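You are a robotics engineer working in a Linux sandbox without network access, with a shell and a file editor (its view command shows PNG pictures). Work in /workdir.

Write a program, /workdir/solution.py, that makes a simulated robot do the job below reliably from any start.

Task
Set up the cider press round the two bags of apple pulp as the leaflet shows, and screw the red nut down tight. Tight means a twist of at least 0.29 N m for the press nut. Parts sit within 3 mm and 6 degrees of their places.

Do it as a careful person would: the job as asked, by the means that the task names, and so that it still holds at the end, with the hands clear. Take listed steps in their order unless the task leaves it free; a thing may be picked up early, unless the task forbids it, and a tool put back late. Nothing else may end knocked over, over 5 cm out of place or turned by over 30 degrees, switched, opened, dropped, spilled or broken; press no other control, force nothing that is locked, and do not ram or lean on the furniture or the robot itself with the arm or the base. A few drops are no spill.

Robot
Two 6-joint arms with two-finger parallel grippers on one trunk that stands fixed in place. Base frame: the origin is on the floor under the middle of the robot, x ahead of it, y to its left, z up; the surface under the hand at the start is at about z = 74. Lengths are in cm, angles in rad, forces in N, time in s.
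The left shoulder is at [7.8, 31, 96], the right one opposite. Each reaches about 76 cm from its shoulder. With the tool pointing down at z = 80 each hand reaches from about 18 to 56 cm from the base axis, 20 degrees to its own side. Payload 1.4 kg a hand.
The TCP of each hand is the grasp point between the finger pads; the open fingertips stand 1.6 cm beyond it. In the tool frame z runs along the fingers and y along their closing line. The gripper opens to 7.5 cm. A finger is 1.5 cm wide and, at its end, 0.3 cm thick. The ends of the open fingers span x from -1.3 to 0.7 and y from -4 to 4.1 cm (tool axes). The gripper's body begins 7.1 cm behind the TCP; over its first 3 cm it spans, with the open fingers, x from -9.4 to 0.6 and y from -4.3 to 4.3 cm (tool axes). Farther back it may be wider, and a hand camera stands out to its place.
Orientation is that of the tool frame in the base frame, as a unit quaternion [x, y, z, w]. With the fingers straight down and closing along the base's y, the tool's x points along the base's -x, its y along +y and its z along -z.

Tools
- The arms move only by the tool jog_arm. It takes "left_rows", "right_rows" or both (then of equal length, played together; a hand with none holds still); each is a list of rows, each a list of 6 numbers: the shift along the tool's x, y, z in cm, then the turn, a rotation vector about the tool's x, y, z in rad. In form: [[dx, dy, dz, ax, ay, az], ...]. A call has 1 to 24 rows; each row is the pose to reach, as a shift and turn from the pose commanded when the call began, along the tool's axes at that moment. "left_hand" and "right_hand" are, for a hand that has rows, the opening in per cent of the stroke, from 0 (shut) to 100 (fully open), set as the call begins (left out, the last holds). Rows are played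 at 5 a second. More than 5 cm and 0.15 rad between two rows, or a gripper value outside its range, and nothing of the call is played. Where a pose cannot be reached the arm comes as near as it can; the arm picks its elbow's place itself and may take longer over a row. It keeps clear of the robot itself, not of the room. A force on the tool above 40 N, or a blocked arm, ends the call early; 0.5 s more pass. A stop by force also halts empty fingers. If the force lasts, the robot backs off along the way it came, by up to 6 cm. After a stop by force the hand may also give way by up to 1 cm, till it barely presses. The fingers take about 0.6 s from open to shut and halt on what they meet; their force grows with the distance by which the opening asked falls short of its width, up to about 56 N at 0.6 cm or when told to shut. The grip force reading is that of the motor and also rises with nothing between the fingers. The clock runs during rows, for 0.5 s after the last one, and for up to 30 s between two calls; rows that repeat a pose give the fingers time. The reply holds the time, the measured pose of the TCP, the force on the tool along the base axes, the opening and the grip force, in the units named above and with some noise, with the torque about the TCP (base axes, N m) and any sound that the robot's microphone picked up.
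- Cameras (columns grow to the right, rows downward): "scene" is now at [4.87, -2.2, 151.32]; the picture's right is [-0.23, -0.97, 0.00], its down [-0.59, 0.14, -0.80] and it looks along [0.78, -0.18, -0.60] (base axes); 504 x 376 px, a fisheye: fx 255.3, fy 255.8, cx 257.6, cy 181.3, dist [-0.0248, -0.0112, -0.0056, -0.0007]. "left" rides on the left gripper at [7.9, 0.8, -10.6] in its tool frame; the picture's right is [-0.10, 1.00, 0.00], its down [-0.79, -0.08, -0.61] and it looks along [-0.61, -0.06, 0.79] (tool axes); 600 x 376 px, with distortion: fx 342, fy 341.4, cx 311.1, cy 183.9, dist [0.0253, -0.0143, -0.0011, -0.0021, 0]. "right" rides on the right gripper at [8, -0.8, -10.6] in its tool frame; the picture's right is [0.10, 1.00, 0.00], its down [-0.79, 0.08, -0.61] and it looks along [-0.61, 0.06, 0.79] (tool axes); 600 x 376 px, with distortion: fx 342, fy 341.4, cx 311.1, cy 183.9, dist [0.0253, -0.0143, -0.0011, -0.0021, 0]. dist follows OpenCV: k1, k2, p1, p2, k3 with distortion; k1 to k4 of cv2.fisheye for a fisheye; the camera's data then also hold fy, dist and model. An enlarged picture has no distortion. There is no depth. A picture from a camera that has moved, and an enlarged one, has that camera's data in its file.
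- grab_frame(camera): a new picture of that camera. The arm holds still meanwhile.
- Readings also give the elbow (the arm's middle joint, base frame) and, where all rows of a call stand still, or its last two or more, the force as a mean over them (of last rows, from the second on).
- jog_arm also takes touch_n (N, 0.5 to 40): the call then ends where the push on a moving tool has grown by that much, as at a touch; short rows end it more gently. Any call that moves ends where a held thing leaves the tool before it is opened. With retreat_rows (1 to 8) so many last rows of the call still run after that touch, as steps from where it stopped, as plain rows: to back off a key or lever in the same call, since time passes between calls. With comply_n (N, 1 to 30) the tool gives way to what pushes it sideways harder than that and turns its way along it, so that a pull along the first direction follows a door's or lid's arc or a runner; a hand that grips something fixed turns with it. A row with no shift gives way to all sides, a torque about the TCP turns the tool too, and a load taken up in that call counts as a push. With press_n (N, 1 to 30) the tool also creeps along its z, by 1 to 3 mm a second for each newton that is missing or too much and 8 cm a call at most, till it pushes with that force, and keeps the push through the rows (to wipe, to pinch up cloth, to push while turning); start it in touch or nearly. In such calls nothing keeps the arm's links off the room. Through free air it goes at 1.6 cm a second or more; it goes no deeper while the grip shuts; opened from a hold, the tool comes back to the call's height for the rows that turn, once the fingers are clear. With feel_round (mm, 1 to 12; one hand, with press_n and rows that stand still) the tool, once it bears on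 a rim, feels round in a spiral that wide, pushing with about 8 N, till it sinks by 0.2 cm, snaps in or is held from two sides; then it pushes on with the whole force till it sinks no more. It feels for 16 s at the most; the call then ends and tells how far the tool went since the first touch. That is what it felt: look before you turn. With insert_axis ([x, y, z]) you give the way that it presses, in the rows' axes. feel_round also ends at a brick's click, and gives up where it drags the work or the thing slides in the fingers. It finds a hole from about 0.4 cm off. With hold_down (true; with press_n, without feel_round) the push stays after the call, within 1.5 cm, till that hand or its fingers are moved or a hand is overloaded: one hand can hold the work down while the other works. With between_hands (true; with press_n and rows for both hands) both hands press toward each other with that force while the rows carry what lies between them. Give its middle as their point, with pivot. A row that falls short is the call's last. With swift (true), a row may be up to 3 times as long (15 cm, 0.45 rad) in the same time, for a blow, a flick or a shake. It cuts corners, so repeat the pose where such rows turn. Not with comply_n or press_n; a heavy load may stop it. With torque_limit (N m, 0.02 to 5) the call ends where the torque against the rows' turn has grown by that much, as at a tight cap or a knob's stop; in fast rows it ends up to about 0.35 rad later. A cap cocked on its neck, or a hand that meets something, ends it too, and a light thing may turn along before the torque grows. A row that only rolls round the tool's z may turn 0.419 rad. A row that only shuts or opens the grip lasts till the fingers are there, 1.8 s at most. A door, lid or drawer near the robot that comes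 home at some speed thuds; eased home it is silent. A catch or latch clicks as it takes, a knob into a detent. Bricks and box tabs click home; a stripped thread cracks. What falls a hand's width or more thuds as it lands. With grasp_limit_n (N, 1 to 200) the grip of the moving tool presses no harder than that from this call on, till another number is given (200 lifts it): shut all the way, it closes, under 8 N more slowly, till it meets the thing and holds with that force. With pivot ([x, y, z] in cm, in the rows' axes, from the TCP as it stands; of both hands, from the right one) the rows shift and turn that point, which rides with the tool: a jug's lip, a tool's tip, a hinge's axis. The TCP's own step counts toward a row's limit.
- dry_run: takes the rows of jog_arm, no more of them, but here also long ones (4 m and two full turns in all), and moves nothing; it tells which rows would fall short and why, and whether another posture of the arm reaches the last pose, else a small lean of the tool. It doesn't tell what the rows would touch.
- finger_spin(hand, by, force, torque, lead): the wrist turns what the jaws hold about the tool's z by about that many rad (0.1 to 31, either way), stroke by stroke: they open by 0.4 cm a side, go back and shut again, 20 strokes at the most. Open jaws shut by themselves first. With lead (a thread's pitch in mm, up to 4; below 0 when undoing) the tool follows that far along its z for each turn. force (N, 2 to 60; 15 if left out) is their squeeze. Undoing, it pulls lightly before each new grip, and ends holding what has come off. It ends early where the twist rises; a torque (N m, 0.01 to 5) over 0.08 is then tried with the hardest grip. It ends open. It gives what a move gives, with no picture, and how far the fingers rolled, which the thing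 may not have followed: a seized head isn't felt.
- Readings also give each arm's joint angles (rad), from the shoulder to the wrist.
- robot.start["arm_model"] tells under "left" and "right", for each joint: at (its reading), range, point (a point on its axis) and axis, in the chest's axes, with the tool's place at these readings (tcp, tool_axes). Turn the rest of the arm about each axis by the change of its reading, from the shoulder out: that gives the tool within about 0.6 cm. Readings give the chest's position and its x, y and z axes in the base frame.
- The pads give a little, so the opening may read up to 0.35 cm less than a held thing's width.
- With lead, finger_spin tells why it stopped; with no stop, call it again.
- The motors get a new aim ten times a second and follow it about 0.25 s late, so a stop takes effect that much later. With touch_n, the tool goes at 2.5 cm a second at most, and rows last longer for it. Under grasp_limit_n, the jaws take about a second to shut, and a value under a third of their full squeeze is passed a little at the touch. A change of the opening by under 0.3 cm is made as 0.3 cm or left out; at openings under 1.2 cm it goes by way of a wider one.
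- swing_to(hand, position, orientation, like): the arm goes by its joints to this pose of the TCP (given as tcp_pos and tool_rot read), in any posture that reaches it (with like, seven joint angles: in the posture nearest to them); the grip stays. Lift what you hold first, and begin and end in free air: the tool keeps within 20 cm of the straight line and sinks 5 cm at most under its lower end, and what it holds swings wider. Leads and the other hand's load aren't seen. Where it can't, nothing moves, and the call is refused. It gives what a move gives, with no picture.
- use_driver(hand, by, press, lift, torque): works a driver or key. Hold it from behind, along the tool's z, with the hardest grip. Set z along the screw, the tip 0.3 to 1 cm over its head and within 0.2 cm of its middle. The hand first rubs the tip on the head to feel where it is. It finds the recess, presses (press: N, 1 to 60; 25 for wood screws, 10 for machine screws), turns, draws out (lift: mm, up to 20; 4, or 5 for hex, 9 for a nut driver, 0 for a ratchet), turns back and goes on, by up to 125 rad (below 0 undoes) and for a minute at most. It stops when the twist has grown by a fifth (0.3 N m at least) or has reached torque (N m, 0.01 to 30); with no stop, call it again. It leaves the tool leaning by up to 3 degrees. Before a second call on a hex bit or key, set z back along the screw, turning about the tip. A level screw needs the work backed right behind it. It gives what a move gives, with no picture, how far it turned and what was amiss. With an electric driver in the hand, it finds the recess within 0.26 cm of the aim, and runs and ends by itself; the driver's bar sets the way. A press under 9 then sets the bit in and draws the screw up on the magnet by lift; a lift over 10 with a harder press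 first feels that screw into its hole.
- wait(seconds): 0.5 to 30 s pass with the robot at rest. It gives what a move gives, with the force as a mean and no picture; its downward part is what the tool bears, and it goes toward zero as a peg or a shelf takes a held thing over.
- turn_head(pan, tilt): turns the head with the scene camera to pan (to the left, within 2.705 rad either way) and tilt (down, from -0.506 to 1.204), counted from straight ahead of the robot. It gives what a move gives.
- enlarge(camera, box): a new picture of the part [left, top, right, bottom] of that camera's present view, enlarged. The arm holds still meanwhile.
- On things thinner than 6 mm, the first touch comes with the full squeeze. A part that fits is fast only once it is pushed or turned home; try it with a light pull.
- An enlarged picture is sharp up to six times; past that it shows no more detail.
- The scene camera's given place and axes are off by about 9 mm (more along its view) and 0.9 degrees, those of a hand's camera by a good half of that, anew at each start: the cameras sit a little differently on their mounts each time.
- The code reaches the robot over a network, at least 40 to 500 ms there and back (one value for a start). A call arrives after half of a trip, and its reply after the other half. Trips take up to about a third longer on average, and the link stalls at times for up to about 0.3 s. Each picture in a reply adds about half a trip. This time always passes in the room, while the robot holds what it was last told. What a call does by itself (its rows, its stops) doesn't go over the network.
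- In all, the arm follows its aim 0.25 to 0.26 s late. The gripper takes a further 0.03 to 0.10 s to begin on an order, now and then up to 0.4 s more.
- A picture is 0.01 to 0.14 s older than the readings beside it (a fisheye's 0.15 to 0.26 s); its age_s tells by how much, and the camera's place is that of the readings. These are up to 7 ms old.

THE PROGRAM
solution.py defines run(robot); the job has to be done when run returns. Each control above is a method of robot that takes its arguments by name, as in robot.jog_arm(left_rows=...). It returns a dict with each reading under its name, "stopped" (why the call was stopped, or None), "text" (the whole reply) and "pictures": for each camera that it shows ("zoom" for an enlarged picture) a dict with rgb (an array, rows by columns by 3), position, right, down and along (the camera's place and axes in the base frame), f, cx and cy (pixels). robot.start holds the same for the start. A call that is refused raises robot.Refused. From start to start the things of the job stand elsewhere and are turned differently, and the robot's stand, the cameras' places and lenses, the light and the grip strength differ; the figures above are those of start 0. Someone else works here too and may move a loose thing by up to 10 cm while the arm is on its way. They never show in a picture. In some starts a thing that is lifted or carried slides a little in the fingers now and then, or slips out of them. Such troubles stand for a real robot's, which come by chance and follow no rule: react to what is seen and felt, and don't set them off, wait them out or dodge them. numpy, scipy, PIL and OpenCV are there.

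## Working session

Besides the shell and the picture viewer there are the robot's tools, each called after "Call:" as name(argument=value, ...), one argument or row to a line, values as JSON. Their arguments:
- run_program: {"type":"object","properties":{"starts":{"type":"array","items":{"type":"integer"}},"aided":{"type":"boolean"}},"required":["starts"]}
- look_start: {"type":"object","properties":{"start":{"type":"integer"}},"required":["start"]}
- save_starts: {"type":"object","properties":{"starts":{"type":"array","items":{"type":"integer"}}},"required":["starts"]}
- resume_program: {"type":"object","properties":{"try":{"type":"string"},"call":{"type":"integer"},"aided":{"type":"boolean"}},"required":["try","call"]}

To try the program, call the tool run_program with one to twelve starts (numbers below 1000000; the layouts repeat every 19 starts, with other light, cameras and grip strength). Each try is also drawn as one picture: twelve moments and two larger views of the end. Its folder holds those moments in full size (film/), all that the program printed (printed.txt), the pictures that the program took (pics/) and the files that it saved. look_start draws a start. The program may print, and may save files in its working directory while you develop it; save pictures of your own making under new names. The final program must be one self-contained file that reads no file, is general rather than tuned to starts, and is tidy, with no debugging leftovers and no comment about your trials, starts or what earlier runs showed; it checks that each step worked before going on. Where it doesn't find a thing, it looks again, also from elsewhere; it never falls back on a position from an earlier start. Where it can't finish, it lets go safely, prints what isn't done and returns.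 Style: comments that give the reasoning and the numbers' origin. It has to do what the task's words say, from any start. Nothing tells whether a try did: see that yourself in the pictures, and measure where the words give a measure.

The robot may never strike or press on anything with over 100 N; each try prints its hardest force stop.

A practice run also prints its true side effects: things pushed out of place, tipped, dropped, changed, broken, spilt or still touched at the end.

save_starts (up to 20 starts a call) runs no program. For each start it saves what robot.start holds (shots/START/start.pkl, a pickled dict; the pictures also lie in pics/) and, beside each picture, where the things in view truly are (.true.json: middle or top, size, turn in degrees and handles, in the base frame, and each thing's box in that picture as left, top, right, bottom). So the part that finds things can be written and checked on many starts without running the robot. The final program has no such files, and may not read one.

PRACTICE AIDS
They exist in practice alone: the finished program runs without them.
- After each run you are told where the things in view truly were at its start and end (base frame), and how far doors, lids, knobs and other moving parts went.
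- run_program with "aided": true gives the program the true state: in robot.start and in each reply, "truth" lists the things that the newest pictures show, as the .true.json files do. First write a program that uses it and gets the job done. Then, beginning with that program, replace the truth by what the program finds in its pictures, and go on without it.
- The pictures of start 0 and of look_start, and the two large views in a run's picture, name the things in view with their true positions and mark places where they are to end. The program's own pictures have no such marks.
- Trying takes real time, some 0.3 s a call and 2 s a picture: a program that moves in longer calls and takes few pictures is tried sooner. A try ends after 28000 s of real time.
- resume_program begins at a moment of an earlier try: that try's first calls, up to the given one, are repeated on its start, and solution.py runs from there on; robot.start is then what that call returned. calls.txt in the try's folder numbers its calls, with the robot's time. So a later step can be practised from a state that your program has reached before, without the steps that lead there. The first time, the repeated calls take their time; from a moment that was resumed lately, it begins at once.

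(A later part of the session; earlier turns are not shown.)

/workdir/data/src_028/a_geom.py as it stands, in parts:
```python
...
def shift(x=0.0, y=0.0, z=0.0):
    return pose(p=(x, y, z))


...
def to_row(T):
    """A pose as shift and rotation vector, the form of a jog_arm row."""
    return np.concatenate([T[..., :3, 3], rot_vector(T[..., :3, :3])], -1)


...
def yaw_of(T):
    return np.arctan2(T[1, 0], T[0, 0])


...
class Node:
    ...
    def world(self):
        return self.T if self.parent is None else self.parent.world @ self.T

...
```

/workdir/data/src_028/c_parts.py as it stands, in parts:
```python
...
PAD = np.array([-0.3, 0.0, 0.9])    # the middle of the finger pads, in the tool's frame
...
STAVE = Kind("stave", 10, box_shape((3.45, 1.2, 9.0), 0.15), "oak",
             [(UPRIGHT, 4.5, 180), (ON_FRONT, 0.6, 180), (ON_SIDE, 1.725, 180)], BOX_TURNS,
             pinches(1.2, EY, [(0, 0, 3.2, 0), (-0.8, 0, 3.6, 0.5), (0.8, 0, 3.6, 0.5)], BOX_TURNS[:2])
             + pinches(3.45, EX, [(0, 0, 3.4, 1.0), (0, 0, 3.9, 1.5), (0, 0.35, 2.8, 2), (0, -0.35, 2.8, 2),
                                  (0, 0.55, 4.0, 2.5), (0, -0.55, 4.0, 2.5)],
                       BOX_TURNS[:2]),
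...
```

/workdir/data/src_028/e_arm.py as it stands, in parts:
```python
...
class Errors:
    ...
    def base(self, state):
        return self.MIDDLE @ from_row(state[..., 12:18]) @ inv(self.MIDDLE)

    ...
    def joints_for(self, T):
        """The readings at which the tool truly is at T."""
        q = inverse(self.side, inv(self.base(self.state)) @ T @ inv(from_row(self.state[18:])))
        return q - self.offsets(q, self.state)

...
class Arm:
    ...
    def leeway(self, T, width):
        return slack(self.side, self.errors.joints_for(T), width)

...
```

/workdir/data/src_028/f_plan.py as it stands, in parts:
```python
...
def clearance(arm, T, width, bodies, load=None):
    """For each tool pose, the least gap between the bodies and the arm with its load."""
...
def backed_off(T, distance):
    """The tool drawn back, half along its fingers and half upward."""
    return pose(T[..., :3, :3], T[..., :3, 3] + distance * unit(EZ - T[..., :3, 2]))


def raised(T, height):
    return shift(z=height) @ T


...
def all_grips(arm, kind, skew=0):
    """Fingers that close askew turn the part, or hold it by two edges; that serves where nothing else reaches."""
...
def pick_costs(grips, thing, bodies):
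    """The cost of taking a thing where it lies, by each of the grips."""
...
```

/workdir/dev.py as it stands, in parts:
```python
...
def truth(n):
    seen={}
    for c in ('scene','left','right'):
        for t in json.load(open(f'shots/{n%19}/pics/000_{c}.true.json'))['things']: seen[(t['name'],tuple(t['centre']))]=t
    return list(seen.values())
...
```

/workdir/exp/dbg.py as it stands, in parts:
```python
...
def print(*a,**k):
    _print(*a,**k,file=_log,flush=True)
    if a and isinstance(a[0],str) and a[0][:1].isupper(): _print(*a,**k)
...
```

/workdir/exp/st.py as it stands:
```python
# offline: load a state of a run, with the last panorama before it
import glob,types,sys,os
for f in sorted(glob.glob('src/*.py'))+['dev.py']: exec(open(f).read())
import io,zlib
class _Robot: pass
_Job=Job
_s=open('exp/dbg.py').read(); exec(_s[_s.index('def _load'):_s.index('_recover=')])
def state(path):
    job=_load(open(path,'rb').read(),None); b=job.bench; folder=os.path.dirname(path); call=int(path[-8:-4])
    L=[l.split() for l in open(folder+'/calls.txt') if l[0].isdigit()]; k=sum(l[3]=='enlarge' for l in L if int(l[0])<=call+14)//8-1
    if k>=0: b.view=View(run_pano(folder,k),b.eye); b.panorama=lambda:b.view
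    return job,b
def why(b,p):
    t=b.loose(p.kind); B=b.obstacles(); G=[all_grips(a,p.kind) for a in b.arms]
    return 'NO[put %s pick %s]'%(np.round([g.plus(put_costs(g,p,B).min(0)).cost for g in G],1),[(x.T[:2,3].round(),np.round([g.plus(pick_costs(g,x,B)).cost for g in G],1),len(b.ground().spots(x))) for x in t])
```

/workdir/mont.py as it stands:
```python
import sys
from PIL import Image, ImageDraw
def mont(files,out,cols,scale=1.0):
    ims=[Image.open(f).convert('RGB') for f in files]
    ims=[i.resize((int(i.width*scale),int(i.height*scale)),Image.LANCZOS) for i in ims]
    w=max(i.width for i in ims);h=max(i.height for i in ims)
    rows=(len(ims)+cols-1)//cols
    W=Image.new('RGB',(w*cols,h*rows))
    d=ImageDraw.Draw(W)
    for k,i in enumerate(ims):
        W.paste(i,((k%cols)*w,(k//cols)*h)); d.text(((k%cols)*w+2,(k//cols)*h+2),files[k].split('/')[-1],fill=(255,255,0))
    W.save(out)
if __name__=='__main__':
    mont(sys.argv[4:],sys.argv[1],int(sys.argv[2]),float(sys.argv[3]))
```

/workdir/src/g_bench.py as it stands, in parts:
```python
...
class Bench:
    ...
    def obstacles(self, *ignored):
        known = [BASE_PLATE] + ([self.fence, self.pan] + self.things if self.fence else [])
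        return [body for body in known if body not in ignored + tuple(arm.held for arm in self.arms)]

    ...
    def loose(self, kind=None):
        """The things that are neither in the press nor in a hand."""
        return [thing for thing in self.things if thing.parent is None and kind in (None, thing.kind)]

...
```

```bash
cd /workdir && export OMP_NUM_THREADS=1 OPENBLAS_NUM_THREADS=1; python3 - <<'E'
exec(open('exp/st.py').read())
job,b=state('runs/028_start70/state0801.bin')
t=b.loose(STAVE)[0]; print(t.T[:3,3],np.degrees(yaw_of(t.T)),[x for x in truth(13) if x['name']=='oak stave' and x['centre'][0]>66])
for arm in b.arms:
  print(arm.name,to_row(arm.errors.base(arm.errors.state)))
  for skew in (0,15,30,45):
    g=all_grips(arm,STAVE,skew); T=t.world@g.T
    ways=np.stack([backed_off(T,k*5.5) for k in (0,.25,.6,1)]+[raised(T,3)],1)
    room=arm.leeway(ways,3.)
    k=np.argsort(-room.min(1))[:2]; pc=pick_costs(g,t,b.obstacles())
    print(' ',skew,[(room[i].round(2),'z%.2f'%T[i,2,2],g.widths[i],arm.errors.joints_for(T[i]).round(2),pc[i]) for i in k[:1]],np.isfinite(pc).sum(),pc.min())
for n in range(19): print(n,[(x['centre'][:2],x['yaw']) for x in truth(n) if min(np.hypot(x['centre'][0]-6,x['centre'][1]-s) for s in (30,-30))>66],end=' ')
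E
python3 mont.py /tmp/m.png 1 0.6 runs/028_start70/L085.jpg
```

```text
[76.564  1.892 78.9  ] 57.51865658124441 [{'name': 'oak stave', 'centre': [76.8, 1.7, 78.5], 'size': [3.5, 1.2, 9.0], 'yaw': 57.0, 'tilt': 0, 'foot_top_z': [74.0, 83.0]}]
left [ 1.354  0.391 -0.059  0.002 -0.018 -0.002]
  0 [(array([0.12, 0.26, 0.42, 0.57, 0.16]), 'z-0.10', np.float64(3.45), array([ 0.33,  1.48,  0.7 , -0.49,  1.32, -0.04]), np.float64(inf))] 0 inf
  15 [(array([0.17, 0.31, 0.46, 0.6 , 0.21]), 'z-0.10', np.float64(3.9000000000000004), array([ 0.4 ,  1.45,  0.75, -0.51,  1.66, -0.  ]), np.float64(inf))] 0 inf
  30 [(array([0.2 , 0.33, 0.48, 0.63, 0.25]), 'z-0.09', np.float64(4.35), array([ 0.37,  1.46,  0.78, -0.56,  1.42, -0.55]), np.float64(inf))] 0 inf
  45 [(array([0.2 , 0.34, 0.5 , 0.64, 0.26]), 'z-0.07', np.float64(4.8), array([ 0.4 ,  1.48,  0.78, -0.61,  1.46, -0.81]), np.float64(inf))] 0 inf
right [ 1.043 -0.119 -0.289  0.001 -0.003  0.005]
  0 [(array([-0.34, -0.34, -0.34, -0.34, -0.34]), 'z-0.10', np.float64(1.2), array([ 0.29,  1.68,  0.24, -0.25,  0.87, -0.11]), np.float64(inf))] 0 inf
  15 [(array([-0.1 ,  0.12,  0.3 ,  0.46, -0.02]), 'z-0.10', np.float64(1.65), array([ 0.33,  1.58,  0.48, -0.41,  1.18, -0.06]), np.float64(inf))] 0 inf
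  30 [(array([0.14, 0.28, 0.44, 0.59, 0.18]), 'z-0.10', np.float64(2.0999999999999996), array([ 0.41,  1.47,  0.72, -0.55,  1.51, -0.02]), np.float64(inf))] 0 inf
  45 [(array([0.07, 0.23, 0.4 , 0.55, 0.12]), 'z-0.10', np.float64(2.55), array([ 0.48,  1.5 ,  0.65, -0.5 ,  1.84,  0.02]), np.float64(inf))] 0 inf
0 [([69.3, 1.9], -50.0)] 1 [] 2 [] 3 [([71.0, 15.3], -177.0)] 4 [] 5 [] 6 [] 7 [] 8 [] 9 [] 10 [] 11 [([71.7, 6.1], 124.0)] 12 [] 13 [([76.8, 1.7], 57.0)] 14 [] 15 [] 16 [] 17 [] 18 [] 
```

View /tmp/m.png

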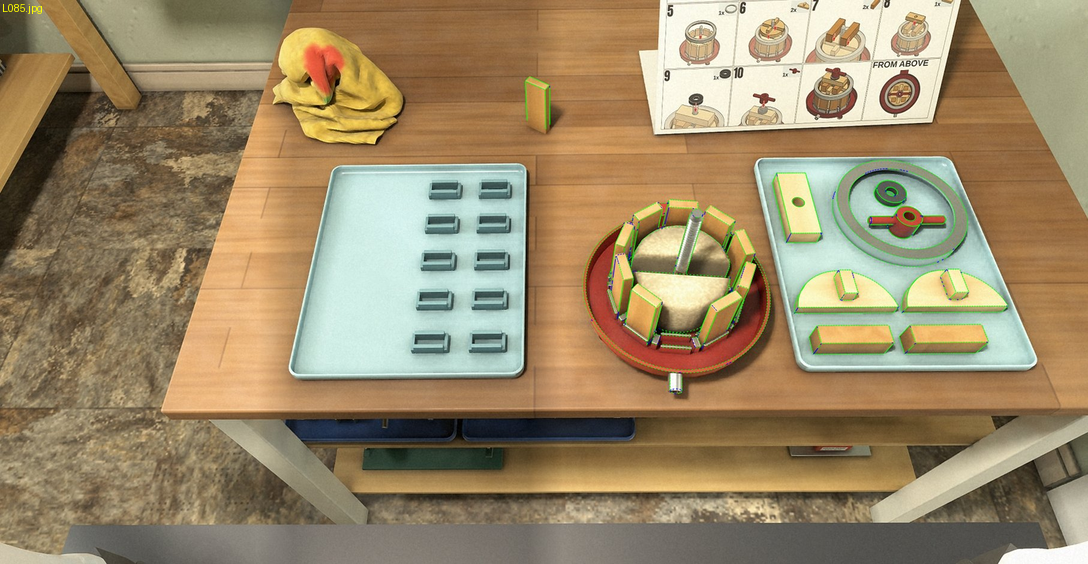

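```bash
cd /workdir && export OMP_NUM_THREADS=1 OPENBLAS_NUM_THREADS=1; python3 - <<'E'
exec(open('exp/st.py').read())
job,b=state('runs/028_start70/state0801.bin')
t=b.loose(STAVE)[0]; t.T[:3,3]=[76.8,1.8,78.5]
for arm in b.arms:
  for skew in (0,15,30,45):
    g=all_grips(arm,STAVE,skew); T=t.world@g.T
    ways=np.stack([backed_off(T,k*5.5) for k in (0,.25,.6,1)]+[raised(T,3)],1)
    room=arm.leeway(ways,3.).min(1); cam=(T@np.r_[arm.mount[:3,3]-1.7*arm.mount[:3,2],1])
    ok=np.flatnonzero((room>-0.05)&(T[:,2,2]<-0.05)); ok=ok[np.argsort(-cam[ok,2])][:5]
    for i in ok: print(arm.name[0],skew,'room%.2f lean%.0f w%.1f'%(room[i],np.degrees(np.arccos(-T[i,2,2])),g.widths[i]),'pad',(g.T[i]@shift(*PAD))[:3,3].round(1),'cam',cam[i,:3].round(1),'clear %.2f'%clearance(arm,ways[i],g.widths[i]+1.5,b.obstacles()).min(),'elbow %.2f'%arm.errors.joints_for(T[i])[2])
print(b.arms[0].mount[:3,3]-1.7*b.arms[0].mount[:3,2])
E
```

```text
l 0 room0.06 lean84 w3.5 pad [0.  0.5 4. ] cam [65.2 10.2 74.7] clear -3.80 elbow 0.64
l 0 room-0.02 lean84 w3.5 pad [0.  0.4 2.8] cam [65.4 10.1 73.5] clear -5.00 elbow 0.56
l 15 room0.12 lean84 w3.9 pad [0.  0.5 4. ] cam [66.3 11.9 75.2] clear -3.54 elbow 0.70
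l 15 room0.01 lean84 w3.9 pad [0.  0.  3.9] cam [66.7 11.6 75.1] clear -3.64 elbow 0.59
l 15 room-0.03 lean84 w3.9 pad [0.  0.5 4. ] cam [64.1  8.5 74.7] clear -3.54 elbow 0.55
l 15 room0.12 lean84 w3.9 pad [0.  0.5 4. ] cam [63.5  7.1 74.7] clear -3.80 elbow 0.70
l 15 room0.02 lean84 w3.9 pad [0.  0.  3.9] cam [63.9  6.8 74.6] clear -3.90 elbow 0.60
l 30 room0.15 lean85 w4.3 pad [0.  0.5 4. ] cam [67.2 13.4 76.2] clear -2.76 elbow 0.73
l 30 room0.05 lean85 w4.3 pad [0.  0.  3.9] cam [67.7 13.2 76.1] clear -2.86 elbow 0.63
l 30 room0.04 lean85 w4.3 pad [0.  0.  3.4] cam [67.7 13.2 75.6] clear -3.36 elbow 0.62
l 30 room0.08 lean85 w4.3 pad [0.  0.4 2.8] cam [67.4 13.3 75. ] clear -3.96 elbow 0.66
l 45 room-0.00 lean77 w4.8 pad [0.  0.5 4. ] cam [65.8 13.6 79.7] clear -0.19 elbow 0.58
l 45 room0.16 lean86 w4.8 pad [0.  0.5 4. ] cam [68.  14.7 77.6] clear -1.52 elbow 0.74
l 45 room0.06 lean86 w4.8 pad [0.  0.  3.9] cam [68.5 14.4 77.5] clear -1.62 elbow 0.64
l 45 room0.05 lean86 w4.8 pad [0.  0.  3.4] cam [68.5 14.4 77. ] clear -2.12 elbow 0.63
l 45 room0.09 lean86 w4.8 pad [0.  0.4 2.8] cam [68.2 14.6 76.4] clear -2.72 elbow 0.67
r 30 room0.10 lean84 w2.1 pad [-0.8  0.   3.6] cam [64.5 -6.  74.2] clear -4.20 elbow 0.68
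r 45 room-0.01 lean77 w2.5 pad [-0.8  0.   3.6] cam [ 71.7 -13.8  79.3] clear -3.86 elbow 0.57
r 45 room0.02 lean84 w2.5 pad [-0.8  0.   3.6] cam [63.1 -2.7 74.2] clear -4.20 elbow 0.60
[  8.925   0.897 -11.975]
```

```bash
cd /workdir && awk '/  L80 /{p=1} /  L89 /{p=0} p' runs/028_start60/log.txt | grep -v "^     " | cut -c1-170; cat > exp/tilt.py <<'E'
import json,sys
# when things (not in a hand) were first seen tilted
for f in sys.argv[1:]:
    seen=set(); out=[]
    for l in open(f+'/truth.txt'):
        c,T=json.loads(l)
        for t in T:
            k=(t['name'],round(t['centre'][0]/3),round(t['centre'][1]/3))
            if t['tilt']>15 and t['foot_top_z'][0]<75.6 and k not in seen: seen.add(k); out.append((c,t['name'],t['centre'],t['tilt']))
    print(f,out)
E
python3 exp/tilt.py runs/028_*
```

```text
  L80 c942 t1766 l 0.87 0.81 hand [-0.1  -0.   -0.03 -0.15 -0.14 -0.03] stave [ 0.02 -0.02  0.04 -0.06  0.09  0.66] [0.1  0.01 0.11]
   lower -> 0.56 (end -0.10 entry 1.57) [-0.04  0.03 -0.56 -0.24 -0.17  0.14] [ 1.  -0.7  3.8]
Trouble: the stave doesn't go down into its place
== recover 961
  L81 c972 survey 20 things 13s pan [46.88  2.15] -94.9 weak []
plan stave left 2.6 0.0 0 [20.07 45.93 97.03] -> [33.2  15.78 78.5 ] False
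  L82 c976 t1850 l 1.00 0.82 hand [ 0.05  0.08  0.14  0.06 -0.15 -0.35] stave [-0.42  0.05 -0.37 -0.11 -2.73 -0.08] [0.05 0.01 0.06]
  L83 c979 t1853 l 0.99 0.81 hand [-0.06 -0.06  0.06  0.03 -0.03  0.06] stave [-0.04  0.01 -0.05  0.03 -0.3  -0.02] [0.05 0.02 0.06]
   lower -> -0.14 (end -0.70 entry -inf) [-0.08  0.08  0.14  0.68  0.66 -0.14] [-0.2  1.   6.1]
  L84 c997 t1880 l 0.96 0.77 hand [ 0.02  0.01  0.07  0.13  0.02 -0.01] stave [ 0.01  0.01 -0.02 -0.13 -0.08  0.63] [0.03 0.04 0.06]
   rests [ 0.01  0.01 -0.02 -0.13 -0.08  0.63]
plan stave right 1.9 1.9 0 [33.19 15.78 78.48] -> [45.28  9.12 81.8 ] True
  L85 c1004 t1906 r 0.88 0.82 hand [ 0.08 -0.1   0.06  0.16  0.08  0.16] stave [-0.22  0.07  0.01  0.1   0.04  1.1 ] [0.24 0.1  0.09]
  L86 c1006 t1909 r 0.89 0.74 hand [ 0.02 -0.04  0.04  0.04  0.06  0.02] stave [-0.36 -0.04  0.    0.19  0.06  0.19] [0.21 0.08 0.11]
   gripped 1.08 of 1.20 lean 24 [0.04 0.   0.04 0.   0.05 0.  ]
  L87 c1017 t1929 r 0.66 0.88 hand [ 0.14  0.23 -0.01 -0.25  0.16 -0.22] stave [ 0.13 -0.03  0.2  -0.04 -0.45  0.02] [0.12 0.02 0.07]
  L88 c1021 t1936 r 0.79 0.86 hand [ 0.01  0.06  0.03 -0.11 -0.02 -0.06] stave [ 0.13  0.    0.02 -0.01 -0.94 -0.31] [0.11 0.01 0.07]
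   lower -> 0.17 (end -0.10 entry 1.57) [ 0.16 -0.03 -0.17  0.09 -0.28 -0.2 ] [2.3 2.3 6.6]
runs/028_start57 []
runs/028_start58 []
runs/028_start6 [(1033, 'press block', [29.6, -18.6, 77.3], 21)]
runs/028_start60 [(801, 'oak stave', [46.5, 17.3, 77.3], 84)]
runs/028_start62 [(70, 'oak stave', [46.8, 33.8, 77.4], 46), (137, 'oak stave', [46.7, 34.8, 76.2], 75), (586, 'oak stave', [46.1, 35.9, 75.8], 75)]
runs/028_start64 []
runs/028_start67 []
runs/028_start68 []
runs/028_start70 []
runs/028_start71 []
runs/028_start72 [(1, 'oak stave', [33.0, 35.5, 75.9], 74)]
runs/028_start75 []
```

```bash
cd /workdir; wc -l src/*; ls runs | tail -30; cat exp/ed.py; cat build.py
```

```text
   302 src/a_geom.py
   293 src/b_view.py
   224 src/c_parts.py
   345 src/d_survey.py
   299 src/e_arm.py
   282 src/f_plan.py
   219 src/g_bench.py
   271 src/h_work.py
   135 src/i_job.py
  2370 total
020_start6
021_start12
022_start6
023_start3
023_start5
024_start12
024_start17
024_start6
025_start40
025_start42
025_start44
025_start46
025_start47
025_start49
025_start54
025_start55
026_start18
027_start18
028_start57
028_start58
028_start6
028_start60
028_start62
028_start64
028_start67
028_start68
028_start70
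028_start71
028_start72
028_start75
def sub(f,a,b,n=1):
    f='src/'+[x for x in __import__('os').listdir('src') if x.startswith(f)][0] if len(f)==1 else f
    s=open(f).read(); assert s.count(a)>=1,(f,a); open(f,'w').write(s.replace(a,b) if n==0 else s.replace(a,b,n))
def cut(f,a,b,new):
    f='src/'+[x for x in __import__('os').listdir('src') if x.startswith(f)][0] if len(f)==1 else f
    s=open(f).read(); i=s.index(a); j=s.index(b,i+1) if b else len(s); open(f,'w').write(s[:i]+new+s[j:])
import glob,sys,base64
s=''.join(open(f).read() for f in sorted(glob.glob('src/*.py')))
for f in sys.argv[1:]:
    s+='\n\n'+(open(f).read() if f.endswith('.py') else '_STATE=%r; _CALL=%d\n'%(base64.b64encode(open(f,'rb').read()),int(f[-8:-4])))
open('solution.py','w').write(s); compile(s,'solution.py','exec'); print(len(s.splitlines()),'lines')
```

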